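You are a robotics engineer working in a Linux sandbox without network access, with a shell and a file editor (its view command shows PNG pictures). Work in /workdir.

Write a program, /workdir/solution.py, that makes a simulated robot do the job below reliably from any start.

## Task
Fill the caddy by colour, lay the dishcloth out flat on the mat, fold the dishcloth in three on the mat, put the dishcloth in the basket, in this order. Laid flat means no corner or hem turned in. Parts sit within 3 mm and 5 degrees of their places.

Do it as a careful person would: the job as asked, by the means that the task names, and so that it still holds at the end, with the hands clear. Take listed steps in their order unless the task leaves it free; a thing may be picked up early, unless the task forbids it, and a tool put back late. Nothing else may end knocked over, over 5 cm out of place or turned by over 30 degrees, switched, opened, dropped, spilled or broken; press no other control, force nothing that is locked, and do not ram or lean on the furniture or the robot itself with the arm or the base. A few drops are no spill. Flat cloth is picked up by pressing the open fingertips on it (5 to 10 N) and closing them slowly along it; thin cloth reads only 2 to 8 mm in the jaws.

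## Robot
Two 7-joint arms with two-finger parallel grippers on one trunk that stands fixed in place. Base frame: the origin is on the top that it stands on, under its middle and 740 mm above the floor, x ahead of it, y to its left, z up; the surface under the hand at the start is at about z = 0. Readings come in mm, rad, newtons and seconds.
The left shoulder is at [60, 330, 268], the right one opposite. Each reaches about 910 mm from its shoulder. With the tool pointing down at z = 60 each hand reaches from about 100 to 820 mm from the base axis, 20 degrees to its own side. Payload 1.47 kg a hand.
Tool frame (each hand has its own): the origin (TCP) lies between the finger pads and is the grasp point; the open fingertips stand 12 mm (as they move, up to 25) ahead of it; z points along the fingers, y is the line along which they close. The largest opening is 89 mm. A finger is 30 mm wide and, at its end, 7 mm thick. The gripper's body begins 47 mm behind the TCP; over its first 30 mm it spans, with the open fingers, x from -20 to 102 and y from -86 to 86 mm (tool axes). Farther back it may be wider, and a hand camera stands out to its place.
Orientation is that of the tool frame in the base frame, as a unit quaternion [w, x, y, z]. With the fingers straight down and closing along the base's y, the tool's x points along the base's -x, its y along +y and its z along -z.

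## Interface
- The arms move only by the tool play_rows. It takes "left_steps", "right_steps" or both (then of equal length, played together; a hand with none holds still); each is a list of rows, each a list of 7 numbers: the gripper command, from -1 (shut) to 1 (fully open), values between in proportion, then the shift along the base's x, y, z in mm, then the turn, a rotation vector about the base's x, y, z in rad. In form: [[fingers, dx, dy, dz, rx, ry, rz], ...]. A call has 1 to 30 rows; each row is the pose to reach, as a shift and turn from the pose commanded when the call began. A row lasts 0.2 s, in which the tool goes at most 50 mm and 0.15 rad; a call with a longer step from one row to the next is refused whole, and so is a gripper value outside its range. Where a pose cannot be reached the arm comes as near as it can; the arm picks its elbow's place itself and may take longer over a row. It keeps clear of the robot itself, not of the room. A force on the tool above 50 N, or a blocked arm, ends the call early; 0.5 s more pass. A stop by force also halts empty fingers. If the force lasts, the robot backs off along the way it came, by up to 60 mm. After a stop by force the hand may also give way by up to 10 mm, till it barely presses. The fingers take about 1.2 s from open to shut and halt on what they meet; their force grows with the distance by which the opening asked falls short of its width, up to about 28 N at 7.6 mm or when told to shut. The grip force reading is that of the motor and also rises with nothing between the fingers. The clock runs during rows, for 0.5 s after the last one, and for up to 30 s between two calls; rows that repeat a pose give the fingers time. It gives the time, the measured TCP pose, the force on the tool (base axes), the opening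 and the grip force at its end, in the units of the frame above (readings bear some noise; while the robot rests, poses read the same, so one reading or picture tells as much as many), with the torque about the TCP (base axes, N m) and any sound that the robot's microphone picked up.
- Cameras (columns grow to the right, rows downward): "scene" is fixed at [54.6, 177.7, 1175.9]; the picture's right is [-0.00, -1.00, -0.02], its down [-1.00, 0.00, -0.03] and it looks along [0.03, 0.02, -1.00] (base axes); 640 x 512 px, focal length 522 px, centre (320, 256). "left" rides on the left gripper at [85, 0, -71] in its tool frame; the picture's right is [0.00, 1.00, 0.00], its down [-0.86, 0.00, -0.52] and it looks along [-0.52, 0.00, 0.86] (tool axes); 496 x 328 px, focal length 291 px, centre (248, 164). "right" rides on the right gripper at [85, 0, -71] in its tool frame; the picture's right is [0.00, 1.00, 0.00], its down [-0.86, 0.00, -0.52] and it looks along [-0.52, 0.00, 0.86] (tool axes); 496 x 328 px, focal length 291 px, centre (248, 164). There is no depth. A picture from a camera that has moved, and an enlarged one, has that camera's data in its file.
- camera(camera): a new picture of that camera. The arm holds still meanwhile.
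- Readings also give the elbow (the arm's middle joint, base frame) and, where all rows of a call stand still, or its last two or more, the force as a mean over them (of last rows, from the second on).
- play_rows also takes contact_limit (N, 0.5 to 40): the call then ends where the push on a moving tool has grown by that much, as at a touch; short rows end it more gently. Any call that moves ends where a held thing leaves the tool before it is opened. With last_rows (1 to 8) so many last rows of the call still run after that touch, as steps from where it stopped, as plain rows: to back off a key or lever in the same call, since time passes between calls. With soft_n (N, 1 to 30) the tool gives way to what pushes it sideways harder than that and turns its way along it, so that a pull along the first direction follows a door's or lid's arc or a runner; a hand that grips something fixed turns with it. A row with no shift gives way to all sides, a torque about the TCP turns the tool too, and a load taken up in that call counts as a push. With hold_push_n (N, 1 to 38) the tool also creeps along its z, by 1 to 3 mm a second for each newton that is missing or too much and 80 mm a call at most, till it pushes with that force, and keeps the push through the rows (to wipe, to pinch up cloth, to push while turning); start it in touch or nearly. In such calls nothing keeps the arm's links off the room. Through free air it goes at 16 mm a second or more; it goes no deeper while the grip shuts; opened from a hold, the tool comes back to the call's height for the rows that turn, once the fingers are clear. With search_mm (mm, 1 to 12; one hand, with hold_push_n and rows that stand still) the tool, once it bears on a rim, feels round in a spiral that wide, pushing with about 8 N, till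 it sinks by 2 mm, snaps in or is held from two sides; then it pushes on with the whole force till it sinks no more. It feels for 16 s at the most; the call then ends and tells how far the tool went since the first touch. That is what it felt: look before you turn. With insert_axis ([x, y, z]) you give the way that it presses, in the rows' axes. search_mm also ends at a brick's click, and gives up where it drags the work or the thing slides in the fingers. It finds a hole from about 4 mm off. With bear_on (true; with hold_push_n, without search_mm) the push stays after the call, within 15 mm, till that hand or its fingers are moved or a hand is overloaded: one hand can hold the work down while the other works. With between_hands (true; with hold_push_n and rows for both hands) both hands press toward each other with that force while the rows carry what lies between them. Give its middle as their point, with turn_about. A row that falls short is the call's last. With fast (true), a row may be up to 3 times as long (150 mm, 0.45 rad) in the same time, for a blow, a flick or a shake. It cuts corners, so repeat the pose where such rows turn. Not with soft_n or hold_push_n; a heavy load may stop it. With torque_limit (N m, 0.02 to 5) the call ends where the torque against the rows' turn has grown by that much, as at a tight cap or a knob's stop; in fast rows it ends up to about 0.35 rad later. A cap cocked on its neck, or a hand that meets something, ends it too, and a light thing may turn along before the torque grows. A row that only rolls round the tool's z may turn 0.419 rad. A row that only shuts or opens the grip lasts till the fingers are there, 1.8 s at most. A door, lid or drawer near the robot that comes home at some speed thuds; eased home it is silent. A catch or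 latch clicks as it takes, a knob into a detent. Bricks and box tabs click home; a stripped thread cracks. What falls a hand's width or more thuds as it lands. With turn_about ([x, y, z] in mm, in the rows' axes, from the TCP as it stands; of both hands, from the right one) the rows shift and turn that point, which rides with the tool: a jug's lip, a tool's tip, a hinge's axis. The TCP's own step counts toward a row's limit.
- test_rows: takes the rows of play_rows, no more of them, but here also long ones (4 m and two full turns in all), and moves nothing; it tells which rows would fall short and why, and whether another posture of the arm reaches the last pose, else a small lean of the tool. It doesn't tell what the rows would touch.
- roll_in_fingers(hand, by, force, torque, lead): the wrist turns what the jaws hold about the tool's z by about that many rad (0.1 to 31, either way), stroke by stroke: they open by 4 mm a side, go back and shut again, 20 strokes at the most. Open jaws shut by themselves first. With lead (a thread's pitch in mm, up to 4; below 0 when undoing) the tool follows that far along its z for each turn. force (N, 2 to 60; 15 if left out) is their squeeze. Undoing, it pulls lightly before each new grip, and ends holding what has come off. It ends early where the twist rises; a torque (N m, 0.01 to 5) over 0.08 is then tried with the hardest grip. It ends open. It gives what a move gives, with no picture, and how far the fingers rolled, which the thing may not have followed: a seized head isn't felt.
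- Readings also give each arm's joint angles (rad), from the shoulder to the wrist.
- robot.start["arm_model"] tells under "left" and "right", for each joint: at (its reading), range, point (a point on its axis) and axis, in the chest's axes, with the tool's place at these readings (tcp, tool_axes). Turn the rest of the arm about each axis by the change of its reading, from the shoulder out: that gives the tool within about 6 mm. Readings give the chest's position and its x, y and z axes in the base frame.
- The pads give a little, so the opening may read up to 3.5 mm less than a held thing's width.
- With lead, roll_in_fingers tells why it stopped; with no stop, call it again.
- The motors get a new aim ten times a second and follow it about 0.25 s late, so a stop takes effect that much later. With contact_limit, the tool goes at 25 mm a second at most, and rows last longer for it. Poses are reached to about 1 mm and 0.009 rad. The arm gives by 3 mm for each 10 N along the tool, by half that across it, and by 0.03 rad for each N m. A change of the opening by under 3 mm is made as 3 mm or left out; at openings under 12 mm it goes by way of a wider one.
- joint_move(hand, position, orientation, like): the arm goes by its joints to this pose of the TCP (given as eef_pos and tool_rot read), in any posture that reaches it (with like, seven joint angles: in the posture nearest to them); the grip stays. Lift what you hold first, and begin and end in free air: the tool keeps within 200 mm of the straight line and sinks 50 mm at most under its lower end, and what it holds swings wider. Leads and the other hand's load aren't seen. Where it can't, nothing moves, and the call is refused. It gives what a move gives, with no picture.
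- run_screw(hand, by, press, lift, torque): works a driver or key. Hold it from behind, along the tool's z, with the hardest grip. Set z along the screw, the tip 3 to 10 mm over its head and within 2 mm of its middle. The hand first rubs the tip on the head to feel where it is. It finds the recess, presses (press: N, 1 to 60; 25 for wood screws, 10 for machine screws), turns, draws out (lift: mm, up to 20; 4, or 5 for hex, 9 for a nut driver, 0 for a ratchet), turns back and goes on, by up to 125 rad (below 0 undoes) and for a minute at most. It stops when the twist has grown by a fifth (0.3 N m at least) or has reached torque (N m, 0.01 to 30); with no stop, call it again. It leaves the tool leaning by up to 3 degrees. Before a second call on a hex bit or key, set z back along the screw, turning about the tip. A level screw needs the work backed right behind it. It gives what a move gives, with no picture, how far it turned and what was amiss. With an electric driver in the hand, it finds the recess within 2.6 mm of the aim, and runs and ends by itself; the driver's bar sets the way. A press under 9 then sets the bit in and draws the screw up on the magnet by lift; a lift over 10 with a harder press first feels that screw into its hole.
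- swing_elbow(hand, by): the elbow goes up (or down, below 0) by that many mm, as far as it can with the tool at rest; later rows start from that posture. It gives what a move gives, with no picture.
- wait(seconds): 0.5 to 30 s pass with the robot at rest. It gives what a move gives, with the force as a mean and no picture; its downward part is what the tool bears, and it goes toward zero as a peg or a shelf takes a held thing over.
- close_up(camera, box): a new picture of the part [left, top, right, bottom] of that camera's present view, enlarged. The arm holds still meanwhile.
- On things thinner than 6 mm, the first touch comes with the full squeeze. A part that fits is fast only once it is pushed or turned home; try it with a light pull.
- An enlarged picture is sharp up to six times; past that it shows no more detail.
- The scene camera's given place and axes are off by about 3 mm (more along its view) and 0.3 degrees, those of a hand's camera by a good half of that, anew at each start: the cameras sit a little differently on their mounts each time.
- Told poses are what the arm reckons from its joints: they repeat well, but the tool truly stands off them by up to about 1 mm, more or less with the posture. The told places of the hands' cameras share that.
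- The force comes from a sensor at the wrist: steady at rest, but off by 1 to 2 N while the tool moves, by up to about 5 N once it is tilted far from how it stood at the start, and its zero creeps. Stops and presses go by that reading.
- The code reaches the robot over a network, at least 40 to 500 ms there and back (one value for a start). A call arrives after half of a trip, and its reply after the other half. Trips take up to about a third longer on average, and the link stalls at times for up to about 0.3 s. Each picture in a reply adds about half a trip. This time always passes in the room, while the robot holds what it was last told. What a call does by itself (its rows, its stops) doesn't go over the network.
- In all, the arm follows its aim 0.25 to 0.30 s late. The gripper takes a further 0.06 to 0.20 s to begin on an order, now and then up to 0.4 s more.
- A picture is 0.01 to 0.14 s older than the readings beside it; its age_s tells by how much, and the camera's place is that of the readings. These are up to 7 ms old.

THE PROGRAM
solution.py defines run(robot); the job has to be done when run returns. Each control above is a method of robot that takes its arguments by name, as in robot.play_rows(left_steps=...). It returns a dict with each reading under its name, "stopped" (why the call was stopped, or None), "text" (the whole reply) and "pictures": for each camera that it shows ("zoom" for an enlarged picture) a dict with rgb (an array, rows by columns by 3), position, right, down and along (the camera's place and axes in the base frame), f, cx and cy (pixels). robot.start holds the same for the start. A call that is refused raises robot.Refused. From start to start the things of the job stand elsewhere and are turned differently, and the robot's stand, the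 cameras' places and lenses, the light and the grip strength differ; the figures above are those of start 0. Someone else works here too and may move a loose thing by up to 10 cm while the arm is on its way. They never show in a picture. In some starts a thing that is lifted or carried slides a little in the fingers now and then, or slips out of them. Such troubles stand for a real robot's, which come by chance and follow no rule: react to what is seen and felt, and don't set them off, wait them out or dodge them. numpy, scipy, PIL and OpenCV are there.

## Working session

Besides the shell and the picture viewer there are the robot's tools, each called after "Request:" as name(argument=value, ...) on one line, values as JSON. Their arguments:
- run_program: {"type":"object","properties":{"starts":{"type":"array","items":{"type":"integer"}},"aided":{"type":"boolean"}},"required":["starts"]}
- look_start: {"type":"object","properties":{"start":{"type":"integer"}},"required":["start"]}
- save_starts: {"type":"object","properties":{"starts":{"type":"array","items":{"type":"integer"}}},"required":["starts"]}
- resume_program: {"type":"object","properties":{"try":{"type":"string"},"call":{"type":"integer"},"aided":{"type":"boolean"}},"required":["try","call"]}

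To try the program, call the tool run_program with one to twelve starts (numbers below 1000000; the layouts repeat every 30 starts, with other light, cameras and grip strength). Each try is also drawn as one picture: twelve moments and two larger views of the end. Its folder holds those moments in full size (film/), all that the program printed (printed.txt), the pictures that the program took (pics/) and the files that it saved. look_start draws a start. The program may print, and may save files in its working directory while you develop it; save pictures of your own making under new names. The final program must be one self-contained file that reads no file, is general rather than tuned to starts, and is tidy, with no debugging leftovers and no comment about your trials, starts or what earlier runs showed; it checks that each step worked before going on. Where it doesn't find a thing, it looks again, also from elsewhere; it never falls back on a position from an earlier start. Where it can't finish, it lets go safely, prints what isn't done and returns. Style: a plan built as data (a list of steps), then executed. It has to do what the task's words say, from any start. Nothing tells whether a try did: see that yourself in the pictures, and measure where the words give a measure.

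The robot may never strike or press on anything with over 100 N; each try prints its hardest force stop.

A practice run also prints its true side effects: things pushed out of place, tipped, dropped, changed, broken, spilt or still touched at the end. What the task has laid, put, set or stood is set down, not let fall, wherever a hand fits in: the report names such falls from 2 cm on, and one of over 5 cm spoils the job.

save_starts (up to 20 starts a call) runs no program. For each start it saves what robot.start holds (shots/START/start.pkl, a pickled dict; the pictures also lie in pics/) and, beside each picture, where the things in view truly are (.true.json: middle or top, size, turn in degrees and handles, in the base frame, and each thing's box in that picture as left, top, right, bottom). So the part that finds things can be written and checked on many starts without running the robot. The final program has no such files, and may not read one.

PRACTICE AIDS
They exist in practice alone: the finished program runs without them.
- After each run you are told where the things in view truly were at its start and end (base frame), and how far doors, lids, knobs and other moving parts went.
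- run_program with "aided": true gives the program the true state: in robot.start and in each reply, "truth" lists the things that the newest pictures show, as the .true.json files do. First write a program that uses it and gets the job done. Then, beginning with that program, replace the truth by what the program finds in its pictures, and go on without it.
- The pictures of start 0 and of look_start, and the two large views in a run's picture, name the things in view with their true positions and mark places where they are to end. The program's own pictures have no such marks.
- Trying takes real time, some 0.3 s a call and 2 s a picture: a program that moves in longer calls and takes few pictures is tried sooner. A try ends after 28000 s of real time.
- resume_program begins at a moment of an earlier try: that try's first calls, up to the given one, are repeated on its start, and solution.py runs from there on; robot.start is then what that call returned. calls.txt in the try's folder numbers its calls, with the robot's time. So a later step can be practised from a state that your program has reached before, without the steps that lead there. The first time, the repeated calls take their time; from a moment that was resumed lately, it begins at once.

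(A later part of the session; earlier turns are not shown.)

```bash
cd /workdir; cat src/c_tins.py; cat dev/x4.py; cat dev/tp1.py; cat dev/tile.py; ls runs | tail -80 | tr '\n' ' '; nproc
```

```text
# ---------------------------------------------------------------- the job

class Setback(Exception):
    """A step did not go as planned and has to be begun anew."""


class Job:
    """The arms, and what has been seen so far."""

    def __init__(self, robot):
        self.arms = Arms(robot)
        self.cast = {}
        self.mat = None
        self.sheet = None

    def survey(self, hand, xy, yaw, height=540):
        """A picture from straight above xy; it has to show a part of the mat."""
        self.arms.go(hand, view_pose(xy, height, yaw), opening=OPEN)
        picture = self.arms.picture(hand)
        self.cast[hand] = colour_cast(picture)
        return picture

    def close_look(self, hand, middle, half_size, z):
        picture = anchored(self.arms.picture(hand), self.arms.frame(hand)[0])
        return Plan(picture, self.cast[hand], middle, half_size, z)


# ---------------------------------------------------------------- the caddy

TIN_VIEWS = [((280, -160), -270), ((340, -90), -255), ((240, -90), -275), ((320, -220), -245)]
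RIGHT_ASIDE = pose((400, -480), 350, -60)
HOLE_FLOOR = 6
TIN_GRIP = 27                 # fingertips above the foot of a held tin
TIN_OPENING = 62
OVER_TINS = 120
LOOK_FROM = 90                # fingertips above what is looked at closely


class Tin:
    """A tin, standing or lying along an axis, and the hole that has its colour."""

    def __init__(self, hole, label, colour, place, axis):
        self.hole, self.label, self.colour, self.place, self.axis = hole, label, colour, place, axis

    def is_home(self):
        return self.axis is None and length(self.place - self.hole) < 10


def survey_caddy(job):
    job.arms.go('right', RIGHT_ASIDE)
    for xy, yaw in TIN_VIEWS:
        picture = job.survey('left', xy, yaw)
        tops, lids, lying = (Plan(picture, job.cast['left'], (260, -130), (260, 290), z) for z in (CADDY_TOP, TIN_HEIGHT, TIN_RADIUS))
        tins = []
        for hole, label, colour in find_slots(tops):
            place = find_tin(lids, colour)
            found = find_fallen_tin(lying, colour, label) if place is None else (place, None)
            tins += [Tin(hole, label, colour, *found)] if found else []
        if len(tins) == 5:
            return tins
    raise Setback('the caddy and its five tins are not all in sight')


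def hover(arms, xy, z, yaw):
    arms.go('left', pose((max(xy[0], 130), xy[1]), z, yaw), opening=TIN_OPENING)


def holds_tin(arms):
    return abs(arms.gap('left') - 2 * TIN_RADIUS + 1) < 4


def lower_and_let_go(arms, place, lowest):
    """Lowers the left hand until what it holds bears on something, opens it and lifts it clear."""
    arms.go('left', np.r_[place, lowest, arms.pose('left')[3:]], contact_limit=4)
    arms.jaws(['left'], [TIN_OPENING - 6])
    arms.go('left', arms.raised('left', max(20, OVER_TINS - arms.pose('left')[2])))


def stand_up(job, tin, others):
    """Takes a lying tin by its sides and stands it on the mat."""
    arms = job.arms
    yaw = heading(tin.axis) + 180
    yaw += best_yaw('left', [(tin.place, yaw)], -180, 360)
    hover(arms, tin.place - 25 * tin.axis, TIN_HEIGHT + LOOK_FROM, yaw)
    found = find_fallen_tin(job.close_look('left', tin.place, 110, TIN_RADIUS), tin.colour, tin.label)
    if not found:
        raise Setback('a lying tin is no longer where it was')
    grip, yaw = found[0] + 12 * found[1], heading(found[1]) + 180
    yaw += best_yaw('left', [(grip, yaw)], arms.yaw['left'], 360)
    arms.go('left', pose(grip, 130, yaw), pose(grip, 90, yaw))
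    arms.go('left', pose(grip, -3, yaw), contact_limit=4)
    arms.go('left', arms.raised('left', 4))
    arms.jaws(['left'], [0])
    spots = [job.mat[0] + [x, 60] for x in (240, 170, 310)]
    spot = max(spots, key=lambda spot: min(130, *(length(spot - other) for other in others)))
    side = heading(spot - ARM_BASE['left']) - 270
    if not holds_tin(arms) or arms.go('left', arms.raised('left', 85), pose(spot, 90, side), pose(spot, 75, side, -82 * unit(side))):
        arms.jaws(['left'], [TIN_OPENING])
        arms.go('left', pose(arms.pose('left')[:2], 160, arms.yaw['left']))
        raise Setback('a lying tin was not held')
    lower_and_let_go(arms, spot, 30)
    arms.go('left', pose(spot, 200, side))
    tin.place, tin.axis = spot + 22 * unit(side), None


def grip_yaw(tin, others):
    """A yaw at which the fingers come down clear of the other tins."""
    def room(yaw):
        fingers = [tin + side * 42 * unit(yaw + 90) for side in (-1, 1)]
        return min([length(finger - other) for finger in fingers for other in others] + [44])
    return max((-180, -205, -155, -230, -130, -270), key=room)


def grip_tin(job, tin, others):
    """Closes the left hand on a standing tin; returns where its middle is, ahead of the fingers."""
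    arms = job.arms
    for _ in range(5):
        yaw = grip_yaw(tin.place, others)
        hover(arms, tin.place, TIN_HEIGHT + LOOK_FROM, yaw)
        expected, tin.place = tin.place, find_tin(job.close_look('left', tin.place, 130, TIN_HEIGHT - 3), tin.colour)
        if tin.place is None:
            raise Setback('a tin is no longer where it was')
        if length(tin.place - expected) > 15:
            continue
        arms.go('left', pose(tin.place, TIN_HEIGHT + 20, yaw))
        again = find_tin(job.close_look('left', tin.place, 130, TIN_HEIGHT - 2), tin.colour)
        if again is not None and length(again - tin.place) > 6:
            tin.place = again
            continue
        blocked = arms.go('left', pose(tin.place, TIN_GRIP, yaw), contact_limit=4)
        if blocked and arms.pose('left')[2] < CADDY_TOP + 5:
            blocked = arms.go('left', arms.raised('left', 4))
        if not blocked:
            arms.jaws(['left'], [0])
            if holds_tin(arms):
                return (tin.place - arms.pose('left')[:2]) @ unit(yaw)
            arms.jaws(['left'], [TIN_OPENING])
        arms.go('left', arms.raised('left', OVER_TINS - arms.pose('left')[2]))
    raise Setback('a tin could not be gripped')


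def tin_route(start, goal, yaw, others):
    """Poses, from the present one on, that lead a held tin just over the caddy's top and round the others."""
    corners = way_round(start[:2], goal, others, 57)
    z = start[2] + (CADDY_TOP + 8 if corners else TIN_HEIGHT + 20)
    route = [start, pose(start[:2], z, start[3])]
    for corner in corners or [goal]:
        legs = math.ceil(length(corner - route[-1][:2]) / 80)
        route += list(np.linspace(route[-1], pose(corner, z, yaw), legs + 1)[1:])
    return route


def take_tin_back(arms, route):
    """Goes back along a route, a little higher, and stands the held tin where it was."""
    arms.go('left', arms.raised('left', 10), *(p + [0, 0, 10, 0, 0, 0] for p in route[:0:-1]), step=20)
    lower_and_let_go(arms, route[0][:2], route[0][2] - 4)


def put_tin_home(job, tin, others, row):
    arms = job.arms
    yaw = heading(row) - 180
    hover(arms, tin.hole, CADDY_TOP + LOOK_FROM + 20, yaw)
    hole = centre_outline(job.close_look('left', tin.hole, 50, CADDY_TOP), tin.hole, circle(HOLE_RADIUS), 12)
    aim = hole - grip_tin(job, tin, others) * unit(yaw)
    route, gripped = tin_route(arms.pose('left'), aim, yaw, others), arms.picture('left')
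    for i, station in enumerate(route[1:], 1):
        stopped = arms.go('left', station, contact_limit=4)
        if not holds_tin(arms):
            arms.jaws(['left'], [TIN_OPENING])
            arms.go('left', arms.raised('left', 90))
            raise Setback('a tin slipped out of the fingers')
        if stopped or i + 1 < len(route) and has_slid(gripped, arms.picture('left')):
            take_tin_back(arms, route[:i])
            raise Setback('a tin slid in the fingers')
    arms.go('left', pose(aim, route[0][2] - 4, yaw), contact_limit=4)
    is_high = lambda: arms.pose('left')[2] > route[0][2] + CADDY_TOP - 8
    if is_high() and holds_tin(arms) and not has_slid(gripped, arms.picture('left')):
        arms.jaws(['left'], [0, 0], hold_push_n=8, search_mm=5)
        DEV(job,'searched',hole) #DEV
        if is_high():
            take_tin_back(arms, route)
            raise Setback('a tin did not go into its hole')
    arms.jaws(['left'], [46, TIN_OPENING - 6])
    arms.go('left', arms.raised('left', OVER_TINS - arms.pose('left')[2]))
    tin.place = hole


def fill_caddy(job):
    tins = survey_caddy(job)
    others = lambda tin: [other.place for other in tins if other is not tin]
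    for tin in tins:
        if tin.axis is not None:
            stand_up(job, tin, others(tin))
    row = (tins[-1].hole - tins[0].hole) / (4 * HOLE_PITCH)
    for tin in tins:
        if not tin.is_home():
            put_tin_home(job, tin, others(tin), row)


def caddy_is_full(job):
    return all(tin.is_home() for tin in survey_caddy(job))
import os, fcntl
def ticket():
    with open('/workdir/dev/ticket','r+') as f:
        fcntl.flock(f,fcntl.LOCK_EX); n=int(f.read() or 0); f.seek(0); f.write(str(n+1)); f.truncate()
    return n
def dims(plan):
    m=cloth_mask(plan); a,b=extents(plan,m); return [int(q) for q in (a.min(),np.median(a),a.max(),b.min(),np.median(b),b.max())],round(m.sum()/126000,2)
def close_along(arms,hand,inward,opening,shift,tilt0,tilt1,force,n=10):
    p0=arms.pose(hand); tcp,turn=arms.frame(hand); rows=[]
    for s in np.linspace(0,1,n+1)[1:]:
        o=opening*(1-s); t=min(tilt1,tilt0*(opening+7)/(o+7))
        p=p0+np.r_[shift*s*inward,0,0,(t-tilt0)*inward]
        q,r=tool_frame(p); rows.append([2*o/OPEN-1,*(q-tcp).tolist(),*(r*turn.inv()).as_rotvec().tolist()])
    arms.opening[hand]=0
    arms.note(arms.robot.play_rows(**{hand+'_steps':rows},hold_push_n=force)); log('closed',arms.pose(hand),arms.force(hand),arms.gap(hand))
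@guarded
def run(robot):
    job=Job(robot); job.mat=np.array([[93,-66],[466,426.]]); arms=job.arms
    try: v=ticket()
    except Exception as e: say(repr(e)); v=0
    plan=survey_mat(job); mask=cloth_mask(plan)
    near_right, far_right, far_left, near_left = rectangle(plan, mask)
    out = unit(heading(far_right + far_left - near_right - near_left))
    arms.go('right', pose((400, -300), 350, -90))
    middle, axis, _ = survey_basket(job)
    arms.go('left', pose((400, 300), 250, -180))
    # share from left, depth, outside, shift, tilt0, tilt1, force
    V=[(0.5,42,4,20,4,14,7),(0.5,42,4,0,5,16,10),(0.5,42,2,0,8,8,7),('side',36,6,0,0,0,7),(0.3,42,4,0,4,14,7)]
    share,depth,outside,shift,t0,t1,force=V[v%len(V)]; say('variant',V[v%len(V)])
    if share=='side':
        inward=-left_of(out); end=far_left-18*out; yaw=heading(out)-180
    else:
        inward=-out; end=far_left+share*(far_right-far_left); yaw=heading(out)-270
    arms.go('left', pose(end - 25 * out, 150, yaw), opening=depth + outside)
    plan = job.close_look('left', end, 150, MAT_TOP + 4)
    end = edge_point(plan, cloth_mask(plan), end, inward)
    p=pose(end + (depth - outside) / 2 * inward, MAT_TOP + 6, yaw, t0 * inward)
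    arms.go('left',p+[0,0,50,0,0,0]); arms.go('left',p+[0,0,8,0,0,0],contact_limit=4)
    arms.jaws(['left'],[depth+outside]*4,hold_push_n=force); arms.picture('left')
    close_along(arms,'left',inward,depth+outside,shift,t0,t1,force); arms.picture('left')
    arms.go('left',arms.raised('left',12),rest=3); arms.go('left',arms.raised('left',6)); say('gap',arms.gap('left'))
    arms.go('left', pose(end - 30 * out, 80, yaw)); arms.picture('left')
    arms.go('left', pose(end - 50 * out, 150, yaw), pose(end - 100 * out, 370, yaw), step=25)
    arms.picture('left'); show('hang')
    yaw += heading(axis) - heading(out) + 180
    arms.go('left', pose((430, 350), 380, yaw - 90), pose(middle + 145 * axis, 380, yaw), step=25)
    arms.picture('left'); show('over')
    arms.go('left', *(pose(middle + x * axis, z, yaw) for x, z in ((145, 290), (115, 255), (-90, 60), (-125, 25))), step=15)
    say(arms.readings['left_elbow'],arms.readings['left_joint angles'])
    arms.picture('left'); let_go(arms, ['left'],40)
    plan=survey_basket(job)[2]; show('end'); say(dims(plan),middle,heading(axis))
import pickle,glob,time,sys,os
sys.path.insert(0,'dev'); from tile import tile
exec(open('src/a_motion.py').read()); exec(open('src/b_vision.py').read())
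np.set_printoptions(precision=0,suppress=True,linewidth=220)
ims=[]
for f in sys.argv[1:]:
    p,t=pickle.load(open(f,'rb')); c=colour_cast(p)
    plan=Plan(p,c,(300,180),(280,380),5); S=Sheet(plan); m=S.mask
    if S.area<0.1: continue
    a,b=S.extents()
    flat=S.area>0.93 and a.min()>279 and b.min()>395 and S.bluntness()<750
    if flat and not os.environ.get('ALL'): continue
    pair=spreading_corners(plan,m)
    px=lambda q:tuple(int(v) for v in project(p,np.r_[q[:2],5]))
    im=p['rgb'][...,::-1].copy()
    for k in hull_corners(plan,m): cv2.circle(im,px(k.point),3,(255,255,0),-1)
    if t:
        for q in [x for x in t if x['name']=='dishcloth'][0]['own_corners']: cv2.circle(im,px(q),6,(255,0,255),1)
    if pair: cv2.line(im,px(pair[0].point),px(pair[1].point),(0,255,255),2)
    im=im[:,100:360].copy(); cv2.putText(im,f[5:8]+' '+f.split('/')[1][9:]+' '+f.split('/')[2][:3]+' '+str([q[0] for q in spreading_corners.s[:3]]),(3,14),0,0.42,(0,255,255),1)
    cv2.putText(im,'%.2f %d %d %d'%(S.area,a.min(),b.min(),S.bluntness()),(3,320),0,0.42,(255,0,0),1); ims.append(im)
tile(ims,int(os.environ.get("COLS",7)),1.0 if len(ims)<22 else 0.85); print(len(ims))
import sys,cv2,numpy as np,os
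def tile(files,cols=2,scale=1.0,out='dev/t.png'):
    ims=[]
    for f in files:
        im=cv2.imread(f) if isinstance(f,str) else f
        im=cv2.resize(im,None,fx=scale,fy=scale,interpolation=cv2.INTER_CUBIC if scale>1 else cv2.INTER_AREA)
        if isinstance(f,str): cv2.putText(im,os.path.basename(f)[:-4],(3,14),0,0.5,(0,255,255),1)
        ims.append(im)
    h=max(i.shape[0] for i in ims); w=max(i.shape[1] for i in ims)
    rows=-(-len(ims)//cols)
    M=np.zeros((rows*h,cols*w,3),np.uint8)
    for k,i in enumerate(ims):
        M[(k//cols)*h:(k//cols)*h+i.shape[0],(k%cols)*w:(k%cols)*w+i.shape[1]]=i
    cv2.imwrite(out,M)
if __name__=='__main__':
    tile(sys.argv[3:],int(sys.argv[1]),float(sys.argv[2]))
010_start7 011_start0 011_start1 011_start10 011_start19 012_start0 012_start10 012_start22 012_start26 012_start5 012_start6 013_start26 014_start26 015_start26 016_start26 017_start12 017_start14 017_start19 017_start2 017_start23 017_start24 017_start7 017_start9 018_start12 019_start12 020_start12 021_start1 021_start2 021_start3 021_start4 021_start5 021_start6 022_start5 022_start6 023_start6 024_start6 025_start10 025_start12 025_start13 025_start14 025_start19 025_start7 025_start8 025_start9 026_start0 026_start1 027_start0 027_start1 027_start2 028_start0 028_start1 028_start2 028_start3 028_start4 028_start5 028_start6 028_start7 029_start5 030_start0 030_start1 030_start2 030_start3 030_start4 030_start5 031_start0 032_start0 033_start0 034_start0 035_start0 035_start1 035_start10 035_start19 035_start2 035_start22 035_start24 035_start3 035_start4 035_start5 035_start6 035_start7 2
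```

```bash
cd /workdir; for s in 1 2 3 10 22 24; do echo "== $s"; grep -h "packet gap" runs/035_start$s/log.txt; grep -h "pic .*survey_mat" runs/035_start$s/log.txt | tail -1; done; ls runs/032_start0 runs/033_start0 runs/034_start0; grep -h "variant\|gap [0-9.]*$" runs/03[1-4]_start0/printed.txt
```

```text
== 1
 75 191.7 packet gap 2.8
 64 158.4 pic 064_survey_mat_r [[457, 135, 4], [448, -12, 5], [157, -18, 9], [172, 104, 30]] [147 291 125 288] open 0.36 top 31.0
== 2
 71 180.2 packet gap 1.7
 60 147.5 pic 060_survey_mat_r [[447, 145, 4], [455, -3, 5], [169, -33, 17], [161, 101, 32]] [148 288 135 291] open 0.37 top 32.0
== 3
102 256.9 packet gap 8.8
 91 229.7 pic 091_survey_mat_r [[173, 115, 25], [172, -23, 17], [455, -49, 4], [463, 100, 7]] [138 284 149 291] open 0.37 top 27.0
== 10
 73 184.6 packet gap 2.4
 62 156.5 pic 062_survey_mat_r [[451, 145, 4], [451, -4, 4], [157, -23, 7], [181, 119, 22]] [149 295 145 272] open 0.37 top 34.0
== 22
 71 174.0 packet gap 3.3
 60 143.9 pic 060_survey_mat_r [[452, 124, 19], [438, -18, 7], [152, -16, 17], [166, 99, 24]] [143 286 116 287] open 0.35 top 28.0
== 24
106 261.8 packet gap 2.8
 95 236.7 pic 095_survey_mat_r [[461, 112, 10], [450, -21, 4], [157, -28, 4], [176, 103, 31]] [134 293 135 286] open 0.35 top 31.0
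runs/032_start0:
003_survey_mat_r.pkl
003_survey_mat_r.png
006_survey_basket_l.pkl
006_survey_basket_l.png
009_run_l.pkl
009_run_l.png
013_run_l.pkl
013_run_l.png
015_run_l.pkl
015_run_l.png
019_run_l.pkl
019_run_l.png
021_run_l.pkl
021_run_l.png
023_run_l.pkl
023_run_l.png
025_run_l.pkl
025_run_l.png
030_survey_basket_l.pkl
030_survey_basket_l.png
calls.txt
film
film.png
log.txt
pics
printed.txt
solution.py

runs/033_start0:
003_survey_mat_r.pkl
003_survey_mat_r.png
006_survey_basket_l.pkl
006_survey_basket_l.png
009_run_l.pkl
009_run_l.png
013_run_l.pkl
013_run_l.png
015_run_l.pkl
015_run_l.png
019_run_l.pkl
019_run_l.png
021_run_l.pkl
021_run_l.png
023_run_l.pkl
023_run_l.png
026_run_l.pkl
026_run_l.png
030_survey_basket_l.pkl
030_survey_basket_l.png
calls.txt
film
film.png
log.txt
pics
printed.txt
solution.py

runs/034_start0:
003_survey_mat_r.pkl
003_survey_mat_r.png
006_survey_basket_l.pkl
006_survey_basket_l.png
009_run_l.pkl
009_run_l.png
013_run_l.pkl
013_run_l.png
015_run_l.pkl
015_run_l.png
019_run_l.pkl
019_run_l.png
021_run_l.pkl
021_run_l.png
023_run_l.pkl
023_run_l.png
026_run_l.pkl
026_run_l.png
030_survey_basket_l.pkl
030_survey_basket_l.png
calls.txt
film
film.png
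log.txt
pics
printed.txt
solution.py
7 variant (0.13, 38, 8, 0, 3, 3, 7)
17 gap 0.0
7 variant (0.13, 38, 8, 0, 3, 3, 7)
17 gap 3.1
7 variant (0.5, 42, 4, 20, 4, 14, 7)
17 gap 9.4
7 variant (0.5, 42, 4, 0, 5, 16, 10)
17 gap 9.4
```

```bash
cd /workdir; python3 dev/tile.py 3 1.0 $(ls runs/032_start0/*survey_basket*.png | tail -1) $(ls runs/035_start1/*survey_basket*.png | tail -1) $(ls runs/035_start3/*survey_basket*.png | tail -1) $(ls runs/032_start0/*survey_mat*.png | tail -1) $(ls runs/035_start1/*survey_mat*.png | tail -1) $(ls runs/035_start3/*survey_mat*.png | tail -1)
```

```text
(no output)
```

View /workdir/dev/t.png

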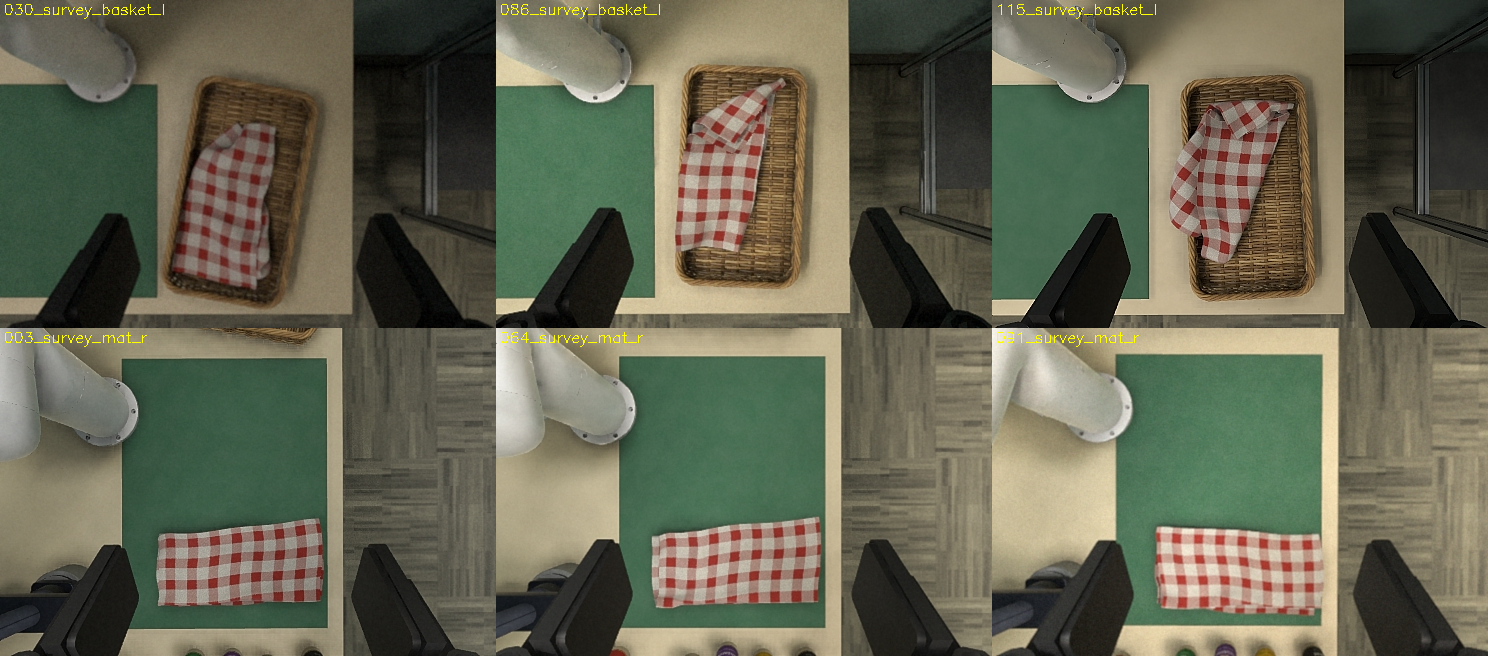

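```bash
cd /workdir; python3 dev/tile.py 4 0.8 runs/033_start0/0{09,13,15,19,21,23,26}_run_l.png runs/033_start0/030*.png runs/034_start0/0{09,13,15,19,21,23,26}_run_l.png runs/034_start0/030*.png; cat runs/034_start0/log.txt | cut -c1-220
```

```text
  1 155.6 move left [ 379.8  560.4  219.6 -139.8   -0.2   -0.1] F [-0.3  0.2  0.3] gap 29.7
  2 156.4 move right [320.1 156.3 413.6 -90.    0.1  30.7] F [0.7 0.  0.3] gap 88.5
  3 156.4 pic 003_survey_mat_r [[452, 134, 10], [458, -9, 5], [168, -24, 6], [167, 106, 30]] [143 290 132 287] open 0.36 top 30.0
  4 160.3 move right [ 399.7 -299.3  350.8  -90.2   -0.2    0.5] F [0.2 0.1 0.2] gap 88.5
  5 165.2 move left [253.2 590.1 394.4   0.  -31.3   0.2] F [0.5 0.2 0.4] gap 88.5
  6 165.2 pic 006_survey_basket_l [[452, 134, 10], [458, -9, 5], [168, -24, 6], [167, 106, 30]] [143 290 132 287] open 0.36 top 30.0
  7 171.8 move left [ 399.7  300.   249.8 -180.     0.     0.2] F [0.  0.2 0.3] gap 88.5
  7 171.8 variant (0.5, 42, 4, 0, 5, 16, 10)
  8 175.0 move left [ 425.    54.8  150.1 -266.2   -0.3   -0. ] F [-0.1  0.3  0.3] gap 46.5
  9 175.0 pic 009_run_l [[452, 134, 10], [458, -9, 5], [168, -24, 6], [167, 106, 30]] [143 290 132 287] open 0.36 top 30.0
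 10 176.5 move left [ 443.3   57.1   59.  -266.1   -4.9   -0.2] F [0.  0.1 0.3] gap 46.5
 11 178.8 move left [ 442.8   57.    16.9 -266.1   -4.9   -0.2] F [-0.1  0.2  0.3] gap 46.5
 12 180.2 jaws left [ 443.3   56.7    3.2 -266.1   -4.5   -0.3] F [0.4 1.1 4.9] gap 46.9 {'hold_push_n': 10}
 13 180.2 pic 013_run_l [[453, 134, 10], [458, -9, 5], [168, -24, 6], [167, 106, 30]] [143 290 132 288] open 0.36 top 30.0
 14 183.1 closed [ 449.1   56.3    5.8 -266.1  -14.6   -1.3] [7.2 1.  9.4] 10.5
 15 183.1 pic 015_run_l [[469, 125, 4], [459, -9, 4], [169, -24, 10], [183, 105, 21]] [134 290 130 287] open 0.35 top 31.0
 16 184.7 move left [ 441.2   56.5   10.6 -266.1  -15.7   -1.2] F [0.4 0.3 0. ] gap 9.4
 16 184.7 SHORT left [ 449.1   56.3   17.8 -266.1  -14.6   -1.3] [ 441.2   56.5   10.6 -266.1  -15.7   -1.2]
 17 185.6 move left [ 441.2   56.6   16.5 -266.1  -15.7   -1.1] F [0.5 0.3 0.1] gap 9.4
 17 185.6 gap 9.4
 18 186.8 move left [ 432.    55.7   79.7 -265.9    0.     0. ] F [-0.2  0.  -0.1] gap 9.4
 19 186.8 pic 019_run_l [[454, 121, 84], [457, -7, 4], [169, -24, 9], [188, 105, 23]] [151 289 131 273] open 0.33 top 93.0
 20 190.4 move left [ 361.9   51.6  370.  -266.5   -0.1    0.1] F [-0.1  0.1 -0.4] gap 9.4
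 21 190.4 pic 021_run_l [[387, 115, 380], [376, 66, 79], [280, 39, 11], [305, 72, 106]] [305 121 104 289] open 0.11 top 383.0
 21 190.4 hang [[387, 115, 380], [376, 66, 79], [280, 39, 11], [305, 72, 106]] [305 121 104 289] open 0.11 top 383.0
 22 196.4 move left [ 423.2  549.4  380.7 -100.2   -0.1    0.1] F [-0.1 -0.3  0. ] gap 2.8
 23 196.4 pic 023_run_l [[396, 490, 382], [358, 606, 82], [422, 411, 8], [417, 464, 130]] [324 218 133 254] open 0.11 top 394.0
 23 196.4 over [[396, 490, 382], [358, 606, 82], [422, 411, 8], [417, 464, 130]] [324 218 133 254] open 0.11 top 394.0
 24 203.2 WALL left 17 [ 239.5  582.9  106.2 -100.9    0.3   -0. ]
 25 206.0 move left [ 157.   599.    25.6 -100.4   -0.2   -0.1] F [ 0.3 -0.1  0.2] gap 2.8
 25 206.0 [-21.9, 341.0, 554.1] [-0.408, -0.349, -0.937, 2.869, -0.557, 0.557, 0.56]
 26 206.0 pic 026_run_l [[139, 549, 9], [390, 545, 9], [438, 413, 10], [385, 502, 28]] [251 140 105 251] open 0.34 top 56.0
 27 207.8 jaws left [ 157.   598.9   25.2 -100.4   -0.2   -0.1] F [0.2 0.  0.1] gap 39.9 
 28 209.0 WALL left -12 [ 157.3  599.   135.4 -100.2   -2.6   -6.4]
 28 209.0 move left [ 157.3  599.   135.4 -100.2   -2.6   -6.4] F [ 0.2 -0.1  0.1] gap 39.9
 29 212.7 move left [253.3 590.5 393.5  -0.4 -30.6   0.2] F [0.7 0.2 0.3] gap 88.9
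 30 212.7 pic 030_survey_basket_l [[133, 548, 9], [391, 545, 9], [438, 413, 10], [387, 501, 28]] [258 140 103 259] open 0.36 top 51.0
 30 212.7 end [[133, 548, 9], [391, 545, 9], [438, 413, 10], [387, 501, 28]] [258 140 103 259] open 0.36 top 51.0
 30 212.7 ([100, 337, 363, 93, 124, 162], np.float64(0.35)) [280. 576.] -10.5
```

View /workdir/dev/t.png

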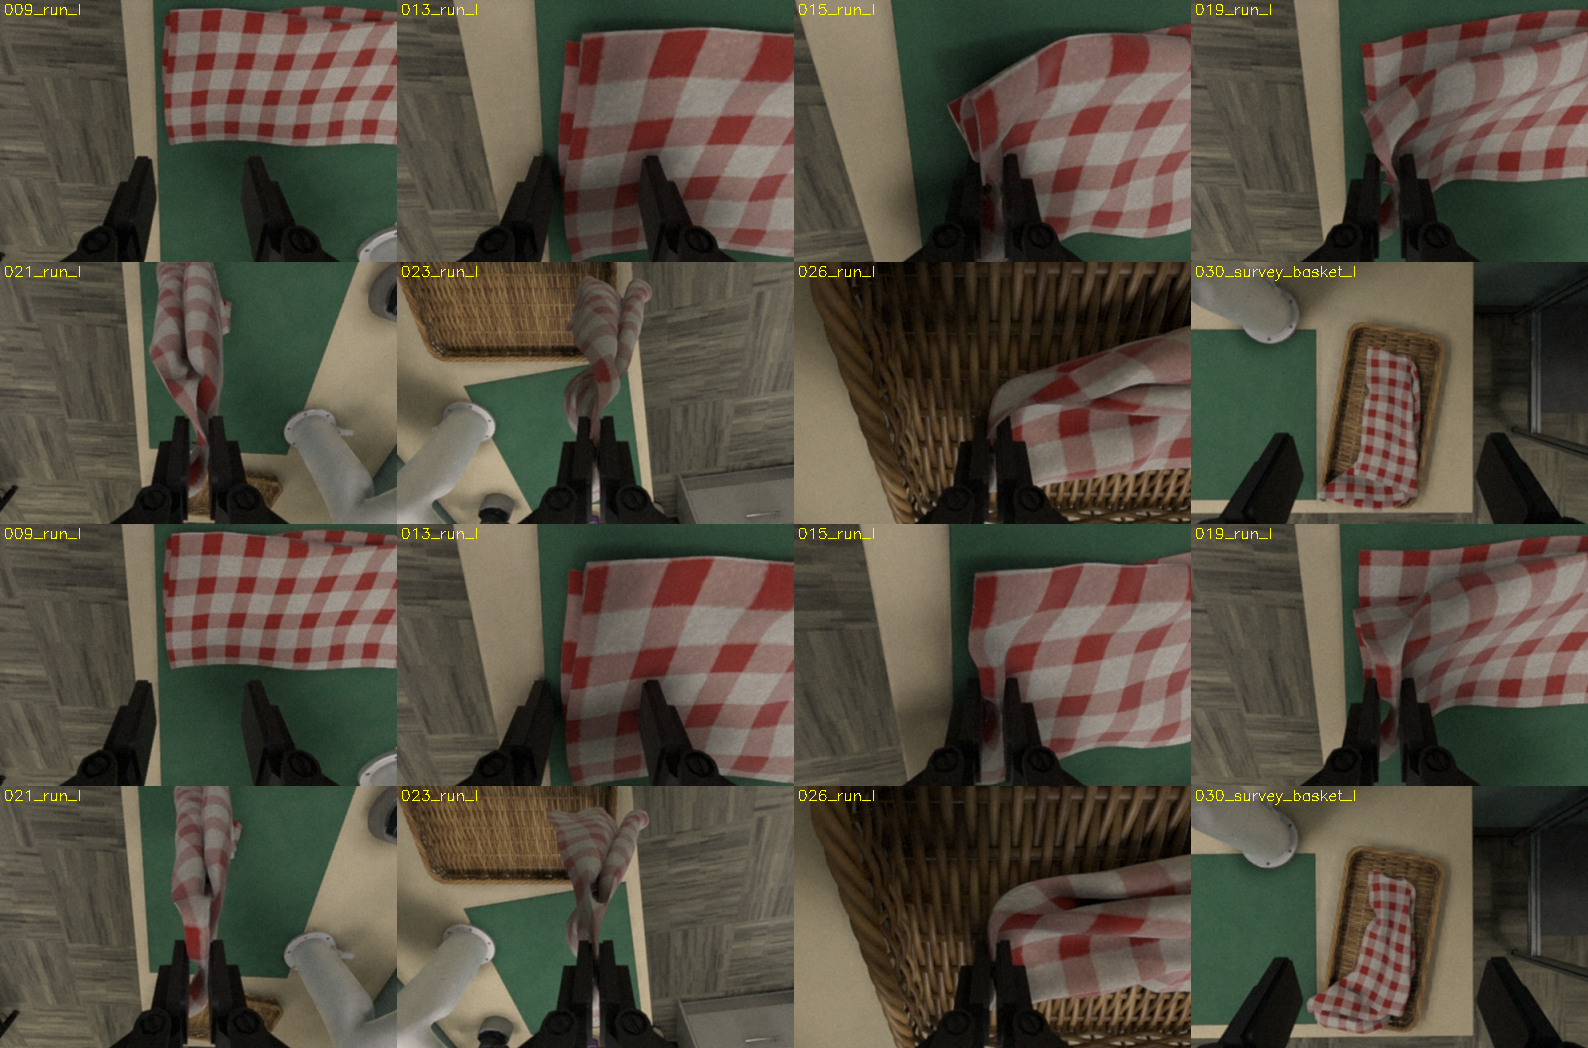

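```bash
cd /workdir; F=""; for d in runs/028_start* runs/030_start* runs/035_start*; do f=$(ls $d/*survey_mat_r.pkl 2>/dev/null| sed -n 2p); F="$F $f"; done; echo $F | tr ' ' '\n' | head -30 | tr '\n' ' '; COLS=7 ALL=1 python3 dev/tp1.py $F
```

```text
runs/028_start0/045_survey_mat_r.pkl runs/028_start1/046_survey_mat_r.pkl runs/028_start2/046_survey_mat_r.pkl runs/028_start3/053_survey_mat_r.pkl runs/028_start4/048_survey_mat_r.pkl runs/028_start5/045_survey_mat_r.pkl runs/028_start7/045_survey_mat_r.pkl runs/030_start0/045_survey_mat_r.pkl runs/030_start2/045_survey_mat_r.pkl runs/030_start3/042_survey_mat_r.pkl runs/035_start0/019_survey_mat_r.pkl runs/035_start1/019_survey_mat_r.pkl runs/035_start10/019_survey_mat_r.pkl runs/035_start19/019_survey_mat_r.pkl runs/035_start2/019_survey_mat_r.pkl runs/035_start22/019_survey_mat_r.pkl runs/035_start24/019_survey_mat_r.pkl runs/035_start3/019_survey_mat_r.pkl runs/035_start4/019_survey_mat_r.pkl runs/035_start5/019_survey_mat_r.pkl runs/035_start6/019_survey_mat_r.pkl runs/035_start7/019_survey_mat_r.pkl 22
```

View /workdir/dev/t.png

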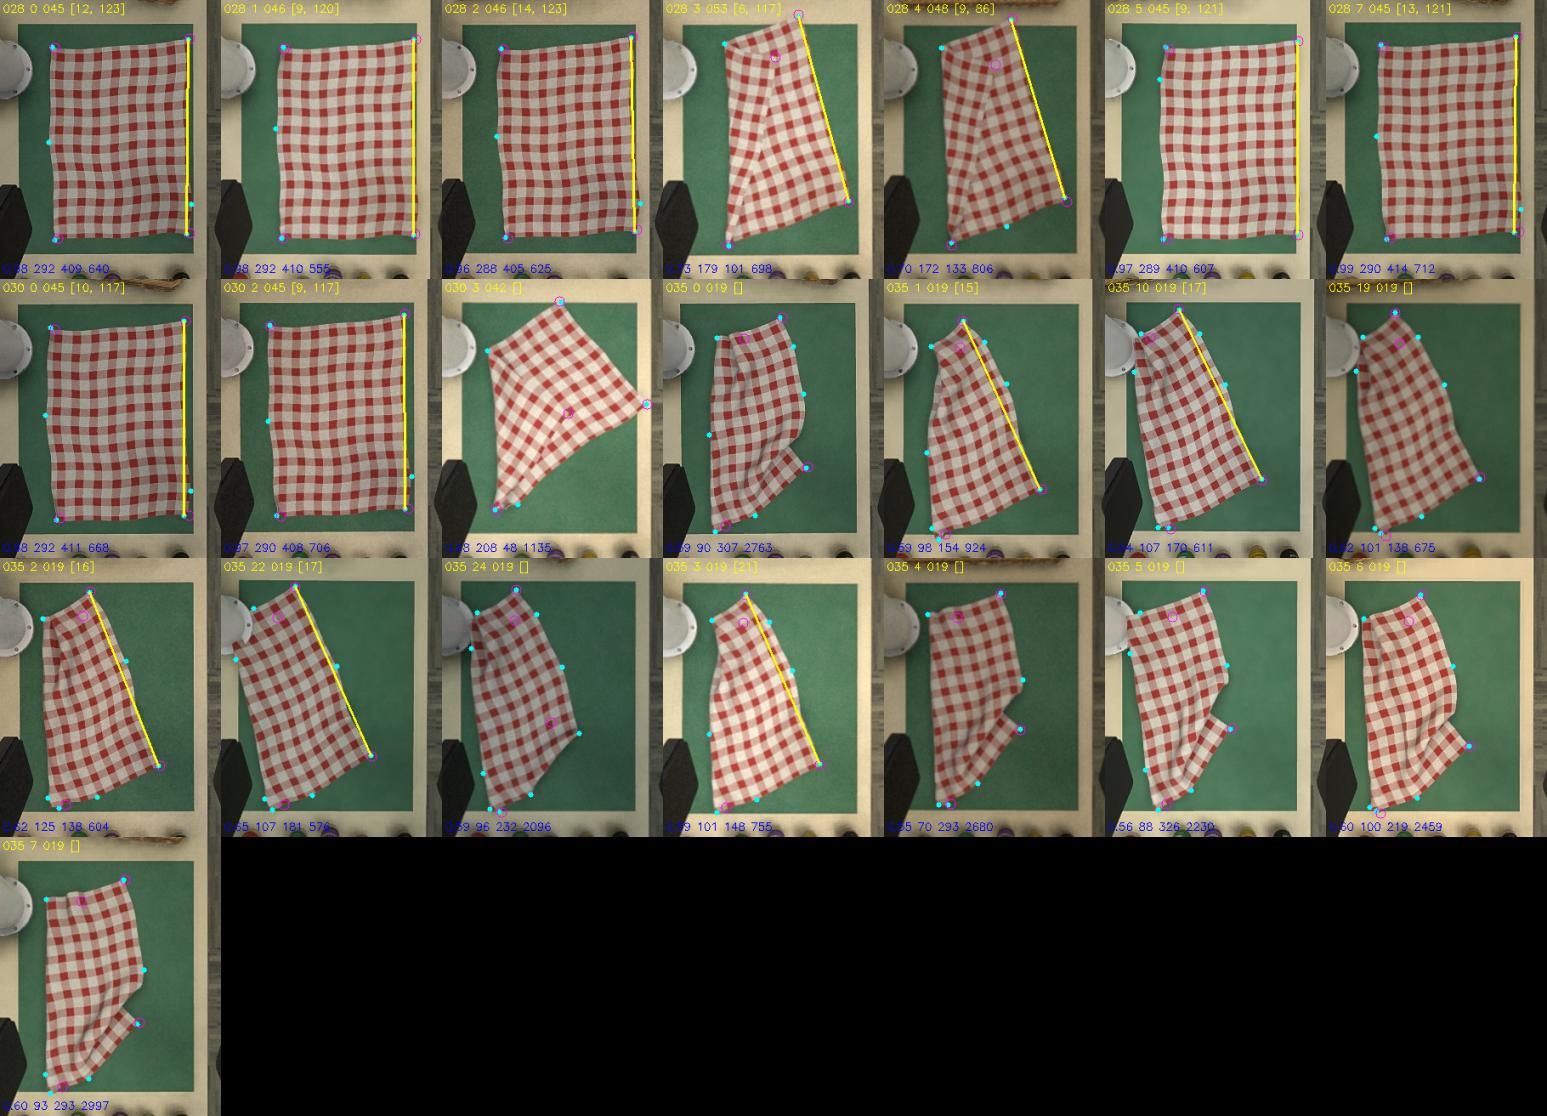

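```bash
cd /workdir; F=""; for d in runs/028_start* runs/029_start* runs/030_start* runs/035_start*; do f=$(ls $d/*survey_mat_r.pkl 2>/dev/null| sed -n '3,$p'); F="$F $f"; done; COLS=8 python3 dev/tp1.py $F
```

```text
47
```

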